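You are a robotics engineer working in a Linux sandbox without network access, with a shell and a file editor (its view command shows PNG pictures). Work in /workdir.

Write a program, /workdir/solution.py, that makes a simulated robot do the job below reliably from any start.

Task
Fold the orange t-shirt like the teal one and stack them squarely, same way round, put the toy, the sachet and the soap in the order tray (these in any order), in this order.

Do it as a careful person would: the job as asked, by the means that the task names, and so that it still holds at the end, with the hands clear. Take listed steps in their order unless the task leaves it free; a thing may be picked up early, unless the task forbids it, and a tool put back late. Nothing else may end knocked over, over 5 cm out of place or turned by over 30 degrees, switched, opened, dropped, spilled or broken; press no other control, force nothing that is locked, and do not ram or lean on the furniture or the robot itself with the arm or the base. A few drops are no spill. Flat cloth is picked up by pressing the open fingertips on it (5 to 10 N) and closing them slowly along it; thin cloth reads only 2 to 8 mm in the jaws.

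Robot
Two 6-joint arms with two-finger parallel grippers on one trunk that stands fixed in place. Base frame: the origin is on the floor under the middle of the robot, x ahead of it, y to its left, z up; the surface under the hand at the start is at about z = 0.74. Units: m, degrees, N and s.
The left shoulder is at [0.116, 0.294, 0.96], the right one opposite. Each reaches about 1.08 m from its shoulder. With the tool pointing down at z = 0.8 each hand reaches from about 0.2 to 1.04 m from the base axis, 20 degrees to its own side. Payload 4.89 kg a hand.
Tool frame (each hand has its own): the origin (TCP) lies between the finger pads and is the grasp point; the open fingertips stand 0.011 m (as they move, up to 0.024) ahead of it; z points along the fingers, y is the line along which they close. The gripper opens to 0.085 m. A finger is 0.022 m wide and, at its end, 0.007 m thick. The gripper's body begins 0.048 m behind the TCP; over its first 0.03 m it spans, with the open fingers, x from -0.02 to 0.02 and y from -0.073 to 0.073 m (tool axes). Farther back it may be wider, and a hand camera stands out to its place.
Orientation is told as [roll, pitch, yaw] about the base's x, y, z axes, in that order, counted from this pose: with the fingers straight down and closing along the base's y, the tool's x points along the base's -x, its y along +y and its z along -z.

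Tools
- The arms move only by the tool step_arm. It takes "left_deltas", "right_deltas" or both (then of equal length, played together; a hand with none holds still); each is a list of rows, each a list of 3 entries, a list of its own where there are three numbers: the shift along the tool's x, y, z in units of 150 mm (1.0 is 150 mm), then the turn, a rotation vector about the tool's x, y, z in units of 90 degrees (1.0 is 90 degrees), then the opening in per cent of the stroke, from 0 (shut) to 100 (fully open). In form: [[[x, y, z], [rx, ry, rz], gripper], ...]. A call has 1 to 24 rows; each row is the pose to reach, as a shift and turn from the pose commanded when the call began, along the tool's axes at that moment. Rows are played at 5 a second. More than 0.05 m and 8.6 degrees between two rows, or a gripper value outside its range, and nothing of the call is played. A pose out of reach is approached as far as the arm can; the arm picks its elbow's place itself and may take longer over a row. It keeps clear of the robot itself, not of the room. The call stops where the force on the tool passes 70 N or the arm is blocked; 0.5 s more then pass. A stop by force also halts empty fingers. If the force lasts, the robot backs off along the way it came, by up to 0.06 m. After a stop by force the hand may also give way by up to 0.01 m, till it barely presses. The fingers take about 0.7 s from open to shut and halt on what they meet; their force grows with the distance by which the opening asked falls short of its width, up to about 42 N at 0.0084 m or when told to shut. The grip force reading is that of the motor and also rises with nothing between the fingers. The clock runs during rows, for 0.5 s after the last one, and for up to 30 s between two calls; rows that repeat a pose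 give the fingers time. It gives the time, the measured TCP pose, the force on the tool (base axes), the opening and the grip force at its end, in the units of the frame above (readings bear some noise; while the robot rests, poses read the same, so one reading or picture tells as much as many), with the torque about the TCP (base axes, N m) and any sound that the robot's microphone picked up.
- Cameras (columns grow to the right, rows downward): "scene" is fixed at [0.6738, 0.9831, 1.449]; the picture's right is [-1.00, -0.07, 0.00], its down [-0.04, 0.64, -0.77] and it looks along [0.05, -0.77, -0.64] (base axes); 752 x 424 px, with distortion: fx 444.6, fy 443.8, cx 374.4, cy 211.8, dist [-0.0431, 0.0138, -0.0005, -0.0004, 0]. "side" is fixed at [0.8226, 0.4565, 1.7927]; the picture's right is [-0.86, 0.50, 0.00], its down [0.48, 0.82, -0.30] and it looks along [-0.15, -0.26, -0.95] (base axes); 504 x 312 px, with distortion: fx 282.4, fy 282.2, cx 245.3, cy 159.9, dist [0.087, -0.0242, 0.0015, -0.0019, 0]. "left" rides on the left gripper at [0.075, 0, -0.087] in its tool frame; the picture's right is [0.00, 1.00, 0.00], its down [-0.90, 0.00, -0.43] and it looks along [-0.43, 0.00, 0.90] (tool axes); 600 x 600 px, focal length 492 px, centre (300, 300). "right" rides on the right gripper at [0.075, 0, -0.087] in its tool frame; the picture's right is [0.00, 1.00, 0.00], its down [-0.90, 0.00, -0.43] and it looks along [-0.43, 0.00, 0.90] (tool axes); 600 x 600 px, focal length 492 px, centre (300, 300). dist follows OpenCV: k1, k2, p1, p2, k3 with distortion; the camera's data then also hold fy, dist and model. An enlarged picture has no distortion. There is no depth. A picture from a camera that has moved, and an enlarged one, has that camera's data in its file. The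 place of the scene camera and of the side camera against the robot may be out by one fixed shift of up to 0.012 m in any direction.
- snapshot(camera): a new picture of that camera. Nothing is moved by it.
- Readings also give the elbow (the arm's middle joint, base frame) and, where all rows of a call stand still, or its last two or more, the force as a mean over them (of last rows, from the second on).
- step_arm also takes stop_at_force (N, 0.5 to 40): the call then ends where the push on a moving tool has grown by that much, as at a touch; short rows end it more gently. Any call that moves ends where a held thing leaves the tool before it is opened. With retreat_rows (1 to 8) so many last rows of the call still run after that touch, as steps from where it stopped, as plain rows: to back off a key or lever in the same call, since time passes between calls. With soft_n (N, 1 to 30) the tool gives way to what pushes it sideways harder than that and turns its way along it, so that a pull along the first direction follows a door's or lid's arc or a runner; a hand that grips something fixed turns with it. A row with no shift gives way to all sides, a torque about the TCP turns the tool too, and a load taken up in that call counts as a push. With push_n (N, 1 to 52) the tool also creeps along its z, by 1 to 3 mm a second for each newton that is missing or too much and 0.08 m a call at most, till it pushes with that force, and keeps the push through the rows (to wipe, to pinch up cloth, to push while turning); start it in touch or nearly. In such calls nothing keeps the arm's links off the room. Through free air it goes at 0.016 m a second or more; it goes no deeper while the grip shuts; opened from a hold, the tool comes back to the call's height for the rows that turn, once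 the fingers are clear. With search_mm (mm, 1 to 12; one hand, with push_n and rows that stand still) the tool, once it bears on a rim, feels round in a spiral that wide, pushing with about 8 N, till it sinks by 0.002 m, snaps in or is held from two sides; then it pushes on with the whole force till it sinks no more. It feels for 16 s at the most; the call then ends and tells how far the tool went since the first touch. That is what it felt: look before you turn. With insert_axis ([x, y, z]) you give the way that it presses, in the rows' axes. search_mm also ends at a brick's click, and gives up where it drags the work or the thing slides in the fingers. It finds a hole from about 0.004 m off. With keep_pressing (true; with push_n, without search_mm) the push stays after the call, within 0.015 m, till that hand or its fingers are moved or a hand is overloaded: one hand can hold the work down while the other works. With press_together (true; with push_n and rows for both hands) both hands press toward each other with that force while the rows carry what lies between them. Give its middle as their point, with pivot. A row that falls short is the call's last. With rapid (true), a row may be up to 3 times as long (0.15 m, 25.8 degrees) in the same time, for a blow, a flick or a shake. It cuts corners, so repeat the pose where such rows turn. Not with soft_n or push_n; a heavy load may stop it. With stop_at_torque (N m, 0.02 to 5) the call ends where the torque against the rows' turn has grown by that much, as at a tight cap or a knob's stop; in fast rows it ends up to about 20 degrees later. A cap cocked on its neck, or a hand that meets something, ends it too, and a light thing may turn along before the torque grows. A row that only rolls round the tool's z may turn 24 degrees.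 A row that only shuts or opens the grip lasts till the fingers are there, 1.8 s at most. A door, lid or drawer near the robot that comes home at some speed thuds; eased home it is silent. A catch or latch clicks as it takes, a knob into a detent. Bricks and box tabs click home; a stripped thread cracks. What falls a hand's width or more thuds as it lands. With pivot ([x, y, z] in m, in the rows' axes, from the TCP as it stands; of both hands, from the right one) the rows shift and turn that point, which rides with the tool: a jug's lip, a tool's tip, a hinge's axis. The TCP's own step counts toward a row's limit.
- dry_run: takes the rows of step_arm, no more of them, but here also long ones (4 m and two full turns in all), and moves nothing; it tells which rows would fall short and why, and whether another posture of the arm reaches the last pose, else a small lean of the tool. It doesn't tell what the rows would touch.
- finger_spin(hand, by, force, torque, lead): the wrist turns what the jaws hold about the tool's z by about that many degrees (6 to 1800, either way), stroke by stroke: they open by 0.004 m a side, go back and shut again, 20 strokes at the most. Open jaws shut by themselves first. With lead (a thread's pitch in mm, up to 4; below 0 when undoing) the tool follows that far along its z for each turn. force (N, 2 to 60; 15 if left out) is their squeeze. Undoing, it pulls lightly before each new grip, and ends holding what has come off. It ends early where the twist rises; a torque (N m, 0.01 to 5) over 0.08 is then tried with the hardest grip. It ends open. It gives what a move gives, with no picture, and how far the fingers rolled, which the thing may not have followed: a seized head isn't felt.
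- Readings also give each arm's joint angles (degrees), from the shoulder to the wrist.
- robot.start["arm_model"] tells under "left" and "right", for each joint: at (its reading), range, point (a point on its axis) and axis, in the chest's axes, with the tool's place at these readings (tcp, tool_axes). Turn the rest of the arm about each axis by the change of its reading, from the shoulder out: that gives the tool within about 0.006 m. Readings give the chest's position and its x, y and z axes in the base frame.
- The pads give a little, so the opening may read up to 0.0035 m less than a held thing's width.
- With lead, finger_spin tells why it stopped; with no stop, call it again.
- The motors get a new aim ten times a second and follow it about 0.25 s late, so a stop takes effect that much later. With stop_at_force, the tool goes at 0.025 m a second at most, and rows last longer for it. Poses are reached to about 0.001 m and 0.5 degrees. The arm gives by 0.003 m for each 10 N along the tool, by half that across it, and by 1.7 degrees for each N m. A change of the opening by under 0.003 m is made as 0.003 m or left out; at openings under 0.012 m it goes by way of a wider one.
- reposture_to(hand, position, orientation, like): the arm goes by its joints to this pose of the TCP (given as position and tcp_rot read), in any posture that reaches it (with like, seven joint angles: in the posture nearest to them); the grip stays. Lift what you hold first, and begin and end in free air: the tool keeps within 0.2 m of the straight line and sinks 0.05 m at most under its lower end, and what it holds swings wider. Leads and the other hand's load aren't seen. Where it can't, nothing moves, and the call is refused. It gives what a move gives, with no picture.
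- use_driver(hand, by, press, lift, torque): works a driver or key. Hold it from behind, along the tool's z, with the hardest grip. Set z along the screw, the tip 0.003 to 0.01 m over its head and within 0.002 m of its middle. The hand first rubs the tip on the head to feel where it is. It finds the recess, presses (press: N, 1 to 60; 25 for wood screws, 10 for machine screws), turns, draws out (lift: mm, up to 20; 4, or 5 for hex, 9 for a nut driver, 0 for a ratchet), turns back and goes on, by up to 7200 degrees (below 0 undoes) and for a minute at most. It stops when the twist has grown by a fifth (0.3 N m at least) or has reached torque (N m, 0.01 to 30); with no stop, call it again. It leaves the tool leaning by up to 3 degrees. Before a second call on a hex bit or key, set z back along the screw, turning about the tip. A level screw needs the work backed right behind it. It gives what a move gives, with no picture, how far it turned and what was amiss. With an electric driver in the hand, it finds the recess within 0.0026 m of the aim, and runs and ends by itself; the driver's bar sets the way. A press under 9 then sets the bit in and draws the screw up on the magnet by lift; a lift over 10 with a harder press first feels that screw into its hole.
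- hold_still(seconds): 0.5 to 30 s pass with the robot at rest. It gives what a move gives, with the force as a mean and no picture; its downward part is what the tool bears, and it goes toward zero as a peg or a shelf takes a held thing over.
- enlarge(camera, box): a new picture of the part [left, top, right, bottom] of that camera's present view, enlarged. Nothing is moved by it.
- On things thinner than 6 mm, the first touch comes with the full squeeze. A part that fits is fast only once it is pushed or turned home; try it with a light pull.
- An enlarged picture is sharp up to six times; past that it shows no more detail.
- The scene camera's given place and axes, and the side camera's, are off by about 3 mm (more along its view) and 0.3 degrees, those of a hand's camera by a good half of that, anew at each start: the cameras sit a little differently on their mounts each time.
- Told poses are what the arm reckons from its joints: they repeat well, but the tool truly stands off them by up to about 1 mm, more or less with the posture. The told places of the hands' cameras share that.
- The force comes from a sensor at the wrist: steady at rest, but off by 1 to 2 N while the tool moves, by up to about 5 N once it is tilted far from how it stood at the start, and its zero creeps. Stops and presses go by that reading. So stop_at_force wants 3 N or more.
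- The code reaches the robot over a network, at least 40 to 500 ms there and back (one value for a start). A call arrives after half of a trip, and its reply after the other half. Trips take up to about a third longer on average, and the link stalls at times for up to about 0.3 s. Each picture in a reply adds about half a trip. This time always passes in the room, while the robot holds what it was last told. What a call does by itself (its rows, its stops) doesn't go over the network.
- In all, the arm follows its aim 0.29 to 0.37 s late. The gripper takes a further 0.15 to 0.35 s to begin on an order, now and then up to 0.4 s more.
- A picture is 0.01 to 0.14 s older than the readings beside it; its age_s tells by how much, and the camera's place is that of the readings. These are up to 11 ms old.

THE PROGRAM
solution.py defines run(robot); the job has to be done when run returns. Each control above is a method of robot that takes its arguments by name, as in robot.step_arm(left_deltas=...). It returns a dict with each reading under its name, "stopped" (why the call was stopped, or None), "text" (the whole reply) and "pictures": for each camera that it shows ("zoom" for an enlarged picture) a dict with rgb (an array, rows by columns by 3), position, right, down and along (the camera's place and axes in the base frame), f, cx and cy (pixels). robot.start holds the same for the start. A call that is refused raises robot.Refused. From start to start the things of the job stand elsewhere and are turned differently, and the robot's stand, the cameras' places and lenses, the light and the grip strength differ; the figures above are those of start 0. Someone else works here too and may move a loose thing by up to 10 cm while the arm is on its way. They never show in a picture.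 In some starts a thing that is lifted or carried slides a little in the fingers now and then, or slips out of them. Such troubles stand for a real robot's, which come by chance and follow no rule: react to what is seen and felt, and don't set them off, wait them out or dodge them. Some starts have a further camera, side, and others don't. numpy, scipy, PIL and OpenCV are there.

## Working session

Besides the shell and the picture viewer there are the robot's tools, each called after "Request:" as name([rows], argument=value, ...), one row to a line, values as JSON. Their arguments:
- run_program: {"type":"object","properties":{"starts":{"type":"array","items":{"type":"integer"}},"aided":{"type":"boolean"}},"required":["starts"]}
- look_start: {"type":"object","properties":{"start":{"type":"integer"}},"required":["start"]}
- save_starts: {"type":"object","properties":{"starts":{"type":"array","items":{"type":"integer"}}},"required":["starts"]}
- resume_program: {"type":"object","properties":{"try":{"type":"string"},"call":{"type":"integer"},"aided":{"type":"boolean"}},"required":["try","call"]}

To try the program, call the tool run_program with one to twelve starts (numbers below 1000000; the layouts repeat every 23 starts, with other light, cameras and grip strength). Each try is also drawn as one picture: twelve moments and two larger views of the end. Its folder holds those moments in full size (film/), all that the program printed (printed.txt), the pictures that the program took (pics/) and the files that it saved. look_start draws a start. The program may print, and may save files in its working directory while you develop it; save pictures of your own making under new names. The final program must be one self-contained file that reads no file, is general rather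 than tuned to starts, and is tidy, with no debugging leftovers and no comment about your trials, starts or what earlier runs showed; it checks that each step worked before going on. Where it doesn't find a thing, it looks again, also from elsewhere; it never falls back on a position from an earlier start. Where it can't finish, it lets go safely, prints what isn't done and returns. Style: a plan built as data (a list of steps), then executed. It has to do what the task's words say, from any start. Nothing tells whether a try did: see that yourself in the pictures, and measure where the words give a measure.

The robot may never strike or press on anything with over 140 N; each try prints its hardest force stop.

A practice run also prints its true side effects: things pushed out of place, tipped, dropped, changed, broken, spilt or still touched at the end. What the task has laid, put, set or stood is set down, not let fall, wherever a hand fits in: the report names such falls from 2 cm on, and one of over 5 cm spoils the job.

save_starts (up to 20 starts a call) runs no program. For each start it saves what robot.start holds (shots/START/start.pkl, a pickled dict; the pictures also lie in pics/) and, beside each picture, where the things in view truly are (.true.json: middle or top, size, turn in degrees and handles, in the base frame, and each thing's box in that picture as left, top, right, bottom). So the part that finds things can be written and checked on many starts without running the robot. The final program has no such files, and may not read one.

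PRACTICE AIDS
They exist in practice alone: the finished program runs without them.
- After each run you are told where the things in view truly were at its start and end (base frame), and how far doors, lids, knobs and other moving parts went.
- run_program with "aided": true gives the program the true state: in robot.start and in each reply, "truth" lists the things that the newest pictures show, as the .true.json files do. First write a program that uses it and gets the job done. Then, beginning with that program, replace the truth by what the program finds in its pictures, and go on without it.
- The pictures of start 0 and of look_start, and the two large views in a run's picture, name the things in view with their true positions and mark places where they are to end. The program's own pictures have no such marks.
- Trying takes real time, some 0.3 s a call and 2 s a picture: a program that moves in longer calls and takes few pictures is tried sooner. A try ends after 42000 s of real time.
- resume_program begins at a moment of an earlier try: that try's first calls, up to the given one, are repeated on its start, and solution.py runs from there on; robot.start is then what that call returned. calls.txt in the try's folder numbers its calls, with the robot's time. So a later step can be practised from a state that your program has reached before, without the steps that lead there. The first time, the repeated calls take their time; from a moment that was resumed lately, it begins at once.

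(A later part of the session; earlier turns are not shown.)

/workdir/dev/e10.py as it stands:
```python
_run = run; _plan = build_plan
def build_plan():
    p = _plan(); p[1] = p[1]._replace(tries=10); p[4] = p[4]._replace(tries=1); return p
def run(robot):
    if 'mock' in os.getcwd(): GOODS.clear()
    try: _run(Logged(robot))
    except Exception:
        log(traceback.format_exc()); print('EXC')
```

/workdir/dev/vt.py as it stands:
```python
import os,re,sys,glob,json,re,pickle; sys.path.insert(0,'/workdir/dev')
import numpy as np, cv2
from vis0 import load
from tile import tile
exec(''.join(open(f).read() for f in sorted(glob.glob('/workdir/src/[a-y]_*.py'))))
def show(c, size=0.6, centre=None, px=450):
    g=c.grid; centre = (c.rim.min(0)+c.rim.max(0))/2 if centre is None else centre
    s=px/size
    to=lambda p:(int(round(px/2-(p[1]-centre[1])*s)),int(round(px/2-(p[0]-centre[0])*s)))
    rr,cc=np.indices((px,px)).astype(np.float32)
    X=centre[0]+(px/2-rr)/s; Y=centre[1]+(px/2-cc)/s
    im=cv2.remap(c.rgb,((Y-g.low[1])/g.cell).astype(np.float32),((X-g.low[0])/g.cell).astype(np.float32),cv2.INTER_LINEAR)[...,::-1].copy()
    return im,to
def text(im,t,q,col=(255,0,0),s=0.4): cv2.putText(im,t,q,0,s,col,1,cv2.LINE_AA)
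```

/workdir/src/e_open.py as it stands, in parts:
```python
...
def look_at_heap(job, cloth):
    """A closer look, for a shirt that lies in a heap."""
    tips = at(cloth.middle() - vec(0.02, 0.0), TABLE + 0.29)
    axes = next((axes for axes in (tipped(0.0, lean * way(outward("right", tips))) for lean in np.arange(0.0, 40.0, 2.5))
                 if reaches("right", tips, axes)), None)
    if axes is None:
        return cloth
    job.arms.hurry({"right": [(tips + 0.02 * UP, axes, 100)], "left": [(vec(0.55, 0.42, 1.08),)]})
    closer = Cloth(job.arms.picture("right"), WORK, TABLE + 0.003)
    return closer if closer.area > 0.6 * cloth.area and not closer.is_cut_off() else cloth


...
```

```bash
cd /workdir; sed -i 's/tips = at(cloth.middle() - vec(0.02, 0.0), TABLE + 0.29)/tips = at(cloth.middle() - vec(0.04, 0.0), TABLE + 0.29)/' src/e_open.py; grep -n "cloth.middle() - vec" src/e_open.py; cp -r src src_017; dev/build.sh dev/e10.py; timeout 500 python3 dev/m5.py 0 1 3 7 2>&1 | tail -12
```

```text
71:    tips = at(cloth.middle() - vec(0.04, 0.0), TABLE + 0.29)
all done
S0; S1; HOLD cornersN ; S1; HOLD flankl ; S2; S3; S4; 
== 0 104
all done
S0; S1; HOLD cornersN ; S1; HOLD flankl ; S2; S3; S4; 
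== 1 103
all done
S0; S1; HOLD cornersN ; S1; HOLD flankl ; S2; S3; S4; 
== 3 103
all done
S0; S1; HOLD cornersN ; S1; HOLD flankl ; S2; S3; S4; 
== 7 104
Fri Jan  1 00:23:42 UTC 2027
```

Request:
run_program(starts=[115,116,117,118,119,120,121,122,123,124,125,126], aided=true)

```text
start 115: the program ran to its end; ended at 245 s after 140 calls; force stops 0; side effects: none; picture: runs/017_start115/film.png
truly, at the start (base frame, m): orange t-shirt middle [0.605, 0.025, 0.765], its own corners (two of the hem, then the upper outer ends) [[0.521, 0.04, 0.742], [0.597, -0.007, 0.754], [0.602, 0.127, 0.741], [0.576, -0.044, 0.741]], the middle of its top edge [0.686, 0.099, 0.743], 19% lying open; toy middle [0.784, 0.342, 0.753], turned 2.0 degrees; order tray top [0.928, 0.478, 0.744], turned -66.0 degrees; sachet middle [0.765, 0.548, 0.749], turned 30.0 degrees; soap middle [0.777, 0.44, 0.751], turned -22.0 degrees; folded teal t-shirt middle [0.56, 0.447, 0.771], turned -87.0 degrees; folded grey t-shirt middle [0.565, 0.454, 0.75], turned -90.0 degrees
truly, at the end (base frame, m): orange t-shirt middle [0.546, 0.443, 0.793], its own corners (two of the hem, then the upper outer ends) [[0.664, 0.542, 0.785], [0.676, 0.37, 0.791], [0.568, 0.495, 0.787], [0.597, 0.399, 0.795]], the middle of its top edge [0.667, 0.435, 0.785], 29% lying open; toy middle [0.918, 0.421, 0.757], turned 24.0 degrees; order tray top [0.929, 0.474, 0.744], turned -66.0 degrees; sachet middle [0.884, 0.491, 0.753], turned 25.0 degrees; soap middle [0.962, 0.485, 0.755], turned 24.0 degrees; folded teal t-shirt middle [0.559, 0.447, 0.771], turned -87.0 degrees; folded grey t-shirt middle [0.565, 0.454, 0.75], turned -90.0 degrees
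all done

start 116: the program ran to its end; ended at 250 s after 148 calls; force stops 0; side effects: sachet was let fall 2 cm into its place; picture: runs/017_start116/film.png
truly, at the start (base frame, m): orange t-shirt middle [0.77, -0.067, 0.765], its own corners (two of the hem, then the upper outer ends) [[0.684, -0.07, 0.742], [0.769, -0.1, 0.754], [0.744, 0.032, 0.741], [0.757, -0.14, 0.741]], the middle of its top edge [0.833, 0.023, 0.743], 19% lying open; toy middle [0.916, 0.184, 0.753], turned 28.0 degrees; order tray top [1.086, 0.224, 0.744], turned -107.0 degrees; sachet middle [0.966, 0.386, 0.749], turned -8.0 degrees; soap middle [0.921, 0.301, 0.751], turned 6.0 degrees; folded teal t-shirt middle [0.719, 0.271, 0.771], turned -87.0 degrees; folded grey t-shirt middle [0.724, 0.278, 0.75], turned -90.0 degrees
truly, at the end (base frame, m): orange t-shirt middle [0.715, 0.262, 0.796], its own corners (two of the hem, then the upper outer ends) [[0.824, 0.325, 0.787], [0.822, 0.18, 0.786], [0.772, 0.273, 0.796], [0.766, 0.209, 0.804]], the middle of its top edge [0.83, 0.281, 0.783], 26% lying open; toy middle [1.044, 0.192, 0.757], turned -18.0 degrees; order tray top [1.083, 0.223, 0.744], turned -107.0 degrees; sachet middle [1.118, 0.251, 0.753], turned -13.0 degrees; soap middle [1.051, 0.248, 0.755], turned -17.0 degrees; folded teal t-shirt middle [0.719, 0.271, 0.771], turned -87.0 degrees; folded grey t-shirt middle [0.724, 0.278, 0.75], turned -90.0 degrees
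put the soap in the tray: the soap slipped out of the fingers
not done: stack it on the teal shirt

start 117: the program ran to its end; ended at 354 s after 172 calls; force stops 0; side effects: none; picture: runs/017_start117/film.png
truly, at the start (base frame, m): orange t-shirt middle [0.468, -0.082, 0.765], its own corners (two of the hem, then the upper outer ends) [[0.386, -0.055, 0.742], [0.456, -0.112, 0.754], [0.478, 0.02, 0.741], [0.43, -0.146, 0.741]], the middle of its top edge [0.558, -0.02, 0.743], 19% lying open; toy middle [0.589, 0.244, 0.753], turned 0.0 degrees; order tray top [0.755, 0.271, 0.744], turned -114.0 degrees; sachet middle [0.585, 0.435, 0.749], turned 36.0 degrees; soap middle [0.588, 0.339, 0.751], turned 7.0 degrees; green shorts middle [0.469, 0.72, 0.774], its own corners (two of the hem, then the upper outer ends) [[0.421, 0.731, 0.741], [0.426, 0.612, 0.741], [0.536, 0.6, 0.744], [0.561, 0.749, 0.743]], the middle of its top edge [0.49, 0.644, 0.741], 18% lying open; folded teal t-shirt middle [0.38, 0.31, 0.771], turned -90.0 degrees; folded grey t-shirt middle [0.386, 0.316, 0.75], turned -93.0 degrees; order tray middle [0.755, 0.271, 0.757], turned -114.0 degrees
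truly, at the end (base frame, m): orange t-shirt middle [0.377, 0.313, 0.795], its own corners (two of the hem, then the upper outer ends) [[0.493, 0.376, 0.788], [0.473, 0.245, 0.787], [0.401, 0.368, 0.792], [0.429, 0.267, 0.805]], the middle of its top edge [0.501, 0.32, 0.782], 27% lying open; toy middle [0.712, 0.244, 0.757], turned -24.0 degrees; order tray top [0.755, 0.271, 0.744], turned -114.0 degrees; sachet middle [0.737, 0.316, 0.753], turned -24.0 degrees; soap middle [0.786, 0.254, 0.755], turned -25.0 degrees; folded teal t-shirt middle [0.38, 0.31, 0.771], turned -90.0 degrees; folded grey t-shirt middle [0.386, 0.316, 0.75], turned -93.0 degrees; order tray middle [0.755, 0.271, 0.757], turned -114.0 degrees
all done

start 118: the program ran to its end; ended at 414 s after 212 calls; force stops 0; side effects: none; picture: runs/017_start118/film.png
truly, at the start (base frame, m): orange t-shirt middle [0.808, -0.077, 0.765], its own corners (two of the hem, then the upper outer ends) [[0.724, -0.09, 0.742], [0.811, -0.109, 0.754], [0.771, 0.019, 0.741], [0.804, -0.151, 0.741]], the middle of its top edge [0.86, 0.02, 0.743], 19% lying open; toy middle [0.907, 0.207, 0.753], turned -1.0 degrees; order tray top [1.079, 0.301, 0.744], turned -84.0 degrees; sachet middle [0.867, 0.378, 0.749], turned -4.0 degrees; soap middle [0.864, 0.286, 0.751], turned 5.0 degrees; folded teal t-shirt middle [0.662, 0.285, 0.771], turned -88.0 degrees; folded grey t-shirt middle [0.667, 0.291, 0.75], turned -90.0 degrees; green shorts middle [0.769, 0.67, 0.774], its own corners (two of the hem, then the upper outer ends) [[0.721, 0.681, 0.741], [0.727, 0.562, 0.741], [0.836, 0.55, 0.744], [0.861, 0.699, 0.743]], the middle of its top edge [0.79, 0.594, 0.741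], 18% lying open
truly, at the end (base frame, m): orange t-shirt middle [0.654, 0.279, 0.793], its own corners (two of the hem, then the upper outer ends) [[0.76, 0.374, 0.783], [0.774, 0.216, 0.787], [0.698, 0.332, 0.789], [0.692, 0.218, 0.799]], the middle of its top edge [0.775, 0.28, 0.783], 28% lying open; toy middle [1.051, 0.253, 0.757], turned -1.0 degrees; order tray top [1.078, 0.299, 0.744], turned -84.0 degrees; sachet middle [1.039, 0.329, 0.753], turned 6.0 degrees; soap middle [1.108, 0.298, 0.755], turned 6.0 degrees; folded teal t-shirt middle [0.661, 0.285, 0.771], turned -88.0 degrees; folded grey t-shirt middle [0.667, 0.291, 0.75], turned -90.0 degrees
put the soap in the tray: the soap did not come up
put the soap in the tray: the soap did not come up
put the soap in the tray: the fingers met something beside the soap
put the soap in the tray: the fingers met something beside the soap
put the soap in the tray: the soap slipped out of the fingers
all done

start 119: the program ran to its end; ended at 434 s after 220 calls; force stops 0; side effects: none; picture: runs/017_start119/film.png
truly, at the start (base frame, m): orange t-shirt middle [0.64, -0.134, 0.765], its own corners (two of the hem, then the upper outer ends) [[0.556, -0.118, 0.742], [0.632, -0.166, 0.754], [0.637, -0.032, 0.741], [0.611, -0.203, 0.741]], the middle of its top edge [0.722, -0.061, 0.743], 19% lying open; toy middle [0.722, 0.21, 0.753], turned 26.0 degrees; order tray top [0.89, 0.237, 0.744], turned -107.0 degrees; sachet middle [0.751, 0.405, 0.749], turned 23.0 degrees; soap middle [0.749, 0.301, 0.751], turned 0.0 degrees; folded teal t-shirt middle [0.526, 0.256, 0.771], turned -85.0 degrees; folded grey t-shirt middle [0.531, 0.263, 0.75], turned -88.0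 degrees; green shorts middle [0.619, 0.67, 0.774], its own corners (two of the hem, then the upper outer ends) [[0.571, 0.681, 0.741], [0.577, 0.562, 0.741], [0.686, 0.55, 0.744], [0.711, 0.699, 0.743]], the middle of its top edge [0.64, 0.594, 0.741], 18% lying open; order tray middle [0.89, 0.237, 0.757], turned -107.0 degrees
truly, at the end (base frame, m): orange t-shirt middle [0.507, 0.259, 0.794], its own corners (two of the hem, then the upper outer ends) [[0.616, 0.329, 0.794], [0.629, 0.193, 0.795], [0.54, 0.322, 0.79], [0.548, 0.207, 0.797]], the middle of its top edge [0.625, 0.271, 0.786], 27% lying open; toy middle [0.85, 0.201, 0.757], turned -16.0 degrees; order tray top [0.889, 0.235, 0.744], turned -106.0 degrees; sachet middle [0.864, 0.278, 0.753], turned -16.0 degrees; soap middle [0.92, 0.222, 0.755], turned -16.0 degrees; folded teal t-shirt middle [0.526, 0.256, 0.771], turned -85.0 degrees; folded grey t-shirt middle [0.531, 0.263, 0.75], turned -88.0 degrees
all done

start 120: the program ran to its end; ended at 264 s after 146 calls; force stops 0; side effects: none; picture: runs/017_start120/film.png
truly, at the start (base frame, m): orange t-shirt middle [0.556, -0.116, 0.765], its own corners (two of the hem, then the upper outer ends) [[0.476, -0.086, 0.742], [0.542, -0.146, 0.754], [0.572, -0.016, 0.741], [0.515, -0.179, 0.741]], the middle of its top edge [0.65, -0.059, 0.743], 19% lying open; toy middle [0.607, 0.177, 0.753], turned -7.0 degrees; order tray top [0.786, 0.297, 0.744], turned -116.0 degrees; sachet middle [0.633, 0.379, 0.749], turned -4.0 degrees; soap middle [0.627, 0.299, 0.751], turned 2.0 degrees; green shorts middle [0.519, 0.67, 0.774], its own corners (two of the hem, then the upper outer ends) [[0.471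, 0.681, 0.741], [0.477, 0.562, 0.741], [0.586, 0.55, 0.744], [0.611, 0.699, 0.743]], the middle of its top edge [0.54, 0.594, 0.741], 18% lying open; folded teal t-shirt middle [0.436, 0.333, 0.771], turned -85.0 degrees; folded grey t-shirt middle [0.442, 0.339, 0.75], turned -87.0 degrees; order tray middle [0.786, 0.297, 0.757], turned -116.0 degrees
truly, at the end (base frame, m): orange t-shirt middle [0.436, 0.329, 0.796], its own corners (two of the hem, then the upper outer ends) [[0.519, 0.388, 0.79], [0.538, 0.255, 0.783], [0.479, 0.341, 0.789], [0.503, 0.295, 0.805]], the middle of its top edge [0.565, 0.318, 0.776], 28% lying open; toy middle [0.741, 0.271, 0.757], turned -26.0 degrees; order tray top [0.785, 0.297, 0.744], turned -116.0 degrees; sachet middle [0.769, 0.343, 0.753], turned -26.0 degrees; soap middle [0.815, 0.279, 0.755], turned -26.0 degrees; folded teal t-shirt middle [0.436, 0.333, 0.771], turned -85.0 degrees; folded grey t-shirt middle [0.441, 0.339, 0.75], turned -87.0 degrees; order tray middle [0.785, 0.297, 0.757], turned -116.0 degrees
all done

start 121: the program ran to its end; ended at 326 s after 177 calls; force stops 0; side effects: none; picture: runs/017_start121/film.png
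truly, at the start (base frame, m): orange t-shirt middle [0.739, 0.023, 0.765], its own corners (two of the hem, then the upper outer ends) [[0.661, -0.013, 0.742], [0.751, -0.008, 0.754], [0.678, 0.105, 0.741], [0.755, -0.05, 0.741]], the middle of its top edge [0.763, 0.13, 0.743], 19% lying open; toy middle [0.839, 0.334, 0.753], turned 9.0 degrees; order tray top [0.994, 0.351, 0.744], turned -72.0 degrees; sachet middle [0.867, 0.554, 0.749], turned -9.0 degrees; soap middle [0.844, 0.436, 0.751], turned 4.0 degrees; folded teal t-shirt middle [0.631, 0.452, 0.771], turned -95.0 degrees; folded grey t-shirt middle [0.637, 0.458, 0.75], turned -97.0 degrees
truly, at the end (base frame, m): orange t-shirt middle [0.619, 0.441, 0.795], its own corners (two of the hem, then the upper outer ends) [[0.756, 0.507, 0.793], [0.725, 0.348, 0.787], [0.667, 0.477, 0.792], [0.646, 0.382, 0.798]], the middle of its top edge [0.73, 0.408, 0.787], 27% lying open; toy middle [0.981, 0.296, 0.757], turned 18.0 degrees; order tray top [0.994, 0.347, 0.744], turned -71.0 degrees; sachet middle [0.951, 0.366, 0.753], turned 18.0 degrees; soap middle [1.027, 0.352, 0.755], turned 18.0 degrees; folded teal t-shirt middle [0.631, 0.452, 0.771], turned -95.0 degrees; folded grey t-shirt middle [0.637, 0.458, 0.75], turned -97.0 degrees
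put the toy in the tray: the toy did not come up
all done

start 122: the program ran to its end; ended at 315 s after 180 calls; force stops 0; side effects: none; picture: runs/017_start122/film.png
truly, at the start (base frame, m): orange t-shirt middle [0.576, -0.153, 0.765], its own corners (two of the hem, then the upper outer ends) [[0.492, -0.169, 0.742], [0.581, -0.185, 0.754], [0.537, -0.059, 0.741], [0.574, -0.227, 0.741]], the middle of its top edge [0.626, -0.055, 0.743], 19% lying open; toy middle [0.721, 0.229, 0.753], turned -8.0 degrees; order tray top [0.866, 0.219, 0.744], turned -79.0 degrees; sachet middle [0.742, 0.382, 0.749], turned 3.0 degrees; soap middle [0.714, 0.3, 0.751], turned 2.0 degrees; folded teal t-shirt middle [0.536, 0.317, 0.771], turned -86.0 degrees; folded grey t-shirt middle [0.541, 0.324, 0.75], turned -88.0 degrees; green shorts middle [0.619, 0.67, 0.774], its own corners (two of the hem, then the upper outer ends) [[0.571, 0.681, 0.741], [0.577, 0.562, 0.741], [0.686, 0.55, 0.744], [0.711, 0.699, 0.743]], the middle of its top edge [0.64, 0.594, 0.741], 18% lying open
truly, at the end (base frame, m): orange t-shirt middle [0.528, 0.306, 0.796], its own corners (two of the hem, then the upper outer ends) [[0.634, 0.361, 0.783], [0.628, 0.239, 0.788], [0.566, 0.333, 0.788], [0.587, 0.253, 0.812]], the middle of its top edge [0.648, 0.311, 0.783], 26% lying open; toy middle [0.843, 0.166, 0.757], turned 12.0 degrees; order tray top [0.866, 0.216, 0.744], turned -78.0 degrees; sachet middle [0.824, 0.242, 0.753], turned 12.0 degrees; soap middle [0.9, 0.22, 0.755], turned 12.0 degrees; folded teal t-shirt middle [0.536, 0.317, 0.771], turned -86.0 degrees; folded grey t-shirt middle [0.541, 0.324, 0.75], turned -88.0 degrees
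all done

start 123: the program ran to its end; ended at 281 s after 149 calls; force stops 0; side effects: none; picture: runs/017_start123/film.png
truly, at the start (base frame, m): orange t-shirt middle [0.643, -0.033, 0.765], its own corners (two of the hem, then the upper outer ends) [[0.557, -0.035, 0.742], [0.641, -0.066, 0.754], [0.62, 0.066, 0.741], [0.628, -0.107, 0.741]], the middle of its top edge [0.708, 0.054, 0.743], 19% lying open; toy middle [0.752, 0.283, 0.753], turned 23.0 degrees; order tray top [0.907, 0.387, 0.744], turned -79.0 degrees; sachet middle [0.726, 0.463, 0.749], turned 3.0 degrees; soap middle [0.737, 0.387, 0.751], turned -8.0 degrees; folded teal t-shirt middle [0.544, 0.359, 0.771], turned -89.0 degrees; folded grey t-shirt middle [0.55, 0.365, 0.75], turned -92.0 degrees
truly, at the end (base frame, m): orange t-shirt middle [0.531, 0.359, 0.795], its own corners (two of the hem, then the upper outer ends) [[0.649, 0.448, 0.783], [0.615, 0.301, 0.791], [0.573, 0.397, 0.793], [0.588, 0.317, 0.804]], the middle of its top edge [0.66, 0.375, 0.783], 28% lying open; toy middle [0.888, 0.342, 0.757], turned 11.0 degrees; order tray top [0.907, 0.387, 0.744], turned -79.0 degrees; sachet middle [0.866, 0.414, 0.753], turned 11.0 degrees; soap middle [0.941, 0.392, 0.755], turned 11.0 degrees; folded teal t-shirt middle [0.544, 0.359, 0.771], turned -89.0 degrees; folded grey t-shirt middle [0.55, 0.365, 0.75], turned -92.0 degrees
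not done: stack it on the teal shirt

start 124: the program ran to its end; ended at 316 s after 177 calls; force stops 0; side effects: none; picture: runs/017_start124/film.png
truly, at the start (base frame, m): orange t-shirt middle [0.707, -0.064, 0.765], its own corners (two of the hem, then the upper outer ends) [[0.621, -0.066, 0.742], [0.705, -0.097, 0.754], [0.683, 0.036, 0.741], [0.692, -0.137, 0.741]], the middle of its top edge [0.772, 0.025, 0.743], 19% lying open; toy middle [0.78, 0.206, 0.753], turned -17.0 degrees; order tray top [0.954, 0.251, 0.744], turned -54.0 degrees; sachet middle [0.786, 0.376, 0.749], turned 3.0 degrees; soap middle [0.77, 0.304, 0.751], turned -5.0 degrees; folded teal t-shirt middle [0.582, 0.292, 0.771], turned -91.0 degrees; folded grey t-shirt middle [0.588, 0.298, 0.75], turned -94.0 degrees; green shorts middle [0.669, 0.67, 0.774], its own corners (two of the hem, then the upper outer ends) [[0.621, 0.681, 0.741], [0.627, 0.562, 0.741], [0.736, 0.55, 0.744], [0.761, 0.699, 0.743]], the middle of its top edge [0.69, 0.594, 0.741], 18% lying open
truly, at the end (base frame, m): orange t-shirt middle [0.573, 0.291, 0.793], its own corners (two of the hem, then the upper outer ends) [[0.701, 0.343, 0.786], [0.688, 0.198, 0.792], [0.607, 0.355, 0.791], [0.616, 0.234, 0.801]], the middle of its top edge [0.693, 0.276, 0.783], 28% lying open; toy middle [0.901, 0.249, 0.757], turned -54.0 degrees; order tray top [0.952, 0.25, 0.744], turned -54.0 degrees; sachet middle [0.958, 0.299, 0.753], turned -54.0 degrees; soap middle [0.968, 0.221, 0.755], turned -53.0 degrees; folded teal t-shirt middle [0.582, 0.292, 0.771], turned -91.0 degrees; folded grey t-shirt middle [0.588, 0.298, 0.75], turned -94.0 degrees
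all done

start 125: the program ran to its end; ended at 224 s after 140 calls; force stops 0; side effects: none; picture: runs/017_start125/film.png
truly, at the start (base frame, m): orange t-shirt middle [0.738, -0.023, 0.765], its own corners (two of the hem, then the upper outer ends) [[0.654, -0.003, 0.742], [0.728, -0.054, 0.754], [0.74, 0.079, 0.741], [0.706, -0.09, 0.741]], the middle of its top edge [0.823, 0.047, 0.743], 19% lying open; toy middle [0.827, 0.261, 0.753], turned 3.0 degrees; order tray top [0.985, 0.29, 0.744], turned -86.0 degrees; sachet middle [0.822, 0.413, 0.749], turned 29.0 degrees; soap middle [0.841, 0.322, 0.751], turned 0.0 degrees; folded teal t-shirt middle [0.628, 0.289, 0.771], turned -91.0 degrees; folded grey t-shirt middle [0.633, 0.295, 0.75], turned -94.0 degrees; green shorts middle [0.719, 0.72, 0.774], its own corners (two of the hem, then the upper outer ends) [[0.671, 0.731, 0.741], [0.677, 0.612, 0.741], [0.786, 0.6, 0.744], [0.811, 0.749, 0.743]], the middle of its top edge [0.74, 0.644, 0.741], 18% lying open; order tray middle [0.985, 0.29, 0.757], turned -86.0 degrees
truly, at the end (base frame, m): orange t-shirt middle [0.618, 0.297, 0.795], its own corners (two of the hem, then the upper outer ends) [[0.728, 0.386, 0.781], [0.714, 0.196, 0.787], [0.655, 0.34, 0.787], [0.664, 0.255, 0.809]], the middle of its top edge [0.739, 0.295, 0.783], 28% lying open; toy middle [0.959, 0.25, 0.757], turned 4.0 degrees; order tray top [0.985, 0.291, 0.744], turned -86.0 degrees; sachet middle [0.949, 0.324, 0.753], turned 4.0 degrees; soap middle [1.019, 0.292, 0.755], turned 4.0 degrees; folded teal t-shirt middle [0.627, 0.289, 0.771], turned -91.0 degrees; folded grey t-shirt middle [0.633, 0.295, 0.75], turned -94.0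 degrees
all done

start 126: the program ran to its end; ended at 246 s after 142 calls; force stops 0; side effects: none; picture: runs/017_start126/film.png
truly, at the start (base frame, m): orange t-shirt middle [0.671, 0.003, 0.765], its own corners (two of the hem, then the upper outer ends) [[0.589, 0.029, 0.742], [0.659, -0.028, 0.754], [0.681, 0.105, 0.741], [0.633, -0.062, 0.741]], the middle of its top edge [0.761, 0.065, 0.743], 19% lying open; toy middle [0.77, 0.266, 0.753], turned 9.0 degrees; order tray top [0.929, 0.287, 0.744], turned -75.0 degrees; sachet middle [0.814, 0.442, 0.749], turned -3.0 degrees; soap middle [0.77, 0.352, 0.751], turned -3.0 degrees; folded teal t-shirt middle [0.58, 0.357, 0.771], turned -87.0 degrees; folded grey t-shirt middle [0.585, 0.364, 0.75], turned -90.0 degrees; green shorts middle [0.669, 0.72, 0.774], its own corners (two of the hem, then the upper outer ends) [[0.621, 0.731, 0.741], [0.627, 0.612, 0.741], [0.736, 0.6, 0.744], [0.761, 0.749, 0.743]], the middle of its top edge [0.69, 0.644, 0.741], 18% lying open; order tray middle [0.929, 0.287, 0.757], turned -75.0 degrees
truly, at the end (base frame, m): orange t-shirt middle [0.571, 0.368, 0.797], its own corners (two of the hem, then the upper outer ends) [[0.663, 0.427, 0.792], [0.676, 0.3, 0.783], [0.599, 0.422, 0.791], [0.634, 0.34, 0.813]], the middle of its top edge [0.685, 0.395, 0.783], 27% lying open; toy middle [0.911, 0.245, 0.757], turned 14.0 degrees; order tray top [0.928, 0.288, 0.744], turned -76.0 degrees; sachet middle [0.886, 0.314, 0.753], turned 14.0 degrees; soap middle [0.962, 0.297, 0.755], turned 14.0 degrees; folded teal t-shirt middle [0.58, 0.357, 0.771], turned -87.0 degrees; folded grey t-shirt middle [0.585, 0.364, 0.75], turned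 -90.0 degrees
all done
```

```bash
cd /workdir; python3 dev/t12.py 017; grep -H STACKED runs/017_start*/log.txt | cut -c1-220; python3 dev/stk2.py 017 6 320 115 116 117 118 119 120 121 122 123 124 125 126
```

```text
             sl     wh     wc  slant     nk     pw  pturn    hem   fold  foldS     Lf     Rf     Lc     Rc   neck     r0     r1      W   skew
017_115     483    203    191     -1    -11    204      3     -6      5     -2     98   -107    120   -114    -16   -131    120    234      8
017_116     482    180    178     28      1    190     -1      1      5      8     83   -100     92   -122      5   -123    130    214     -6
017_117     471    178    191     19      1    201     -1     11      1      4    101   -107    115   -107     12   -123    136    223      7
017_118     487    182    185      8     -4    193      1      6      5      3     92   -105    116   -111     -7   -127    126    227      9
017_119     478    195    194     -8     -3    204      1     -5     -0     -4    104   -100    118   -109      7   -134    115    227      3
017_120     475    191    193      6    -14    202     -2      7      3      7     95   -103    105   -118    -25   -118    136    223     -3
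017_121     482    191    179      2    -17    198      3      9     10      3     87   -107    104   -119    -32   -127    116    222      2
017_122     474    190    184      7     -8    197      0      1     10      9     81   -111     94   -111    -12   -127    124    210      6
017_123     482    189    200     22     11    201     -3      9     -5      1     96    -99    117   -103     17   -130    126    221      9
017_124     488    192    191      9    -12    208      4      9      7     -4     99    -99    106   -112    -12   -126    122    218     -3
017_125     481    194    201      5     -2    208     -2     12     -3      2    110   -101    123   -108     10   -127    124    231      3
017_126     482    197    194     24      5    203     -2     10     -2      4    107    -94    128    -94     31   -128    133    222     11
mean        480    190    190     10     -4    201      0      5      3      3     96   -103    111   -111     -2   -127    126    223      4
sd            5      7      7     10      8      5      2      6      5      4      9      5     11      7     18      4      7      6      5
neck      -0.06  -0.11   0.49   0.57   0.93   0.11  -0.62   0.23  -0.77  -0.03   0.52   0.63   0.53   0.78   1.00  -0.26   0.33   0.03   0.38
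skew      -0.05   0.21   0.32  -0.01   0.38   0.08  -0.16   0.04  -0.30  -0.10   0.26  -0.13   0.64   0.72   0.38  -0.51  -0.01   0.34   1.00
W          0.20   0.43   0.48  -0.47  -0.06   0.44   0.09  -0.10  -0.38  -0.54   0.65   0.05   0.77   0.15   0.03  -0.34  -0.19   1.00   0.34
r1        -0.41  -0.46   0.13   0.67   0.35  -0.16  -0.68   0.46  -0.30   0.59   0.10   0.16   0.01   0.20   0.33   0.74   1.00  -0.19  -0.01
runs/017_start115/log.txt:STACKED run -0.131 0.119 reach -0.113 0.119 size [0.251 0.232] fill 0.878 teal 0.0 print 78.06 501.5
runs/017_start116/log.txt:STACKED run -0.123 0.129 reach -0.121 0.092 size [0.251 0.213] fill 0.72 teal 0.001 print 13.5 419.5
runs/017_start117/log.txt:STACKED run -0.123 0.136 reach -0.108 0.115 size [0.259 0.222] fill 0.863 teal 0.0 print 71.71 476.2
runs/017_start118/log.txt:STACKED run -0.127 0.126 reach -0.111 0.115 size [0.253 0.226] fill 0.856 teal 0.0 print 76.24 436.4
runs/017_start119/log.txt:STACKED run -0.134 0.115 reach -0.108 0.118 size [0.248 0.226] fill 0.862 teal 0.0 print 68.57 542.6
runs/017_start120/log.txt:STACKED run -0.118 0.136 reach -0.117 0.105 size [0.254 0.222] fill 0.862 teal 0.0 print 79.0 542.6
runs/017_start121/log.txt:STACKED run -0.126 0.116 reach -0.119 0.103 size [0.243 0.222] fill 0.87 teal 0.0 print 75.65 397.7
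runs/017_start122/log.txt:STACKED run -0.126 0.123 reach -0.116 0.093 size [0.25  0.209] fill 0.889 teal 0.001 print 76.03 430.7
runs/017_start123/log.txt:STACKED run -0.129 0.126 reach -0.103 0.116 size [0.255 0.219] fill 0.753 teal 0.0 print 12.91 409.7
runs/017_start124/log.txt:STACKED run -0.126 0.122 reach -0.112 0.105 size [0.248 0.217] fill 0.903 teal 0.0 print 72.33 542.6
runs/017_start125/log.txt:STACKED run -0.126 0.124 reach -0.107 0.123 size [0.25 0.23] fill 0.87 teal 0.0 print 80.51 542.6
runs/017_start126/log.txt:STACKED run -0.128 0.132 reach -0.094 0.127 size [0.26  0.221] fill 0.828 teal 0.001 print 71.8 404.2
```

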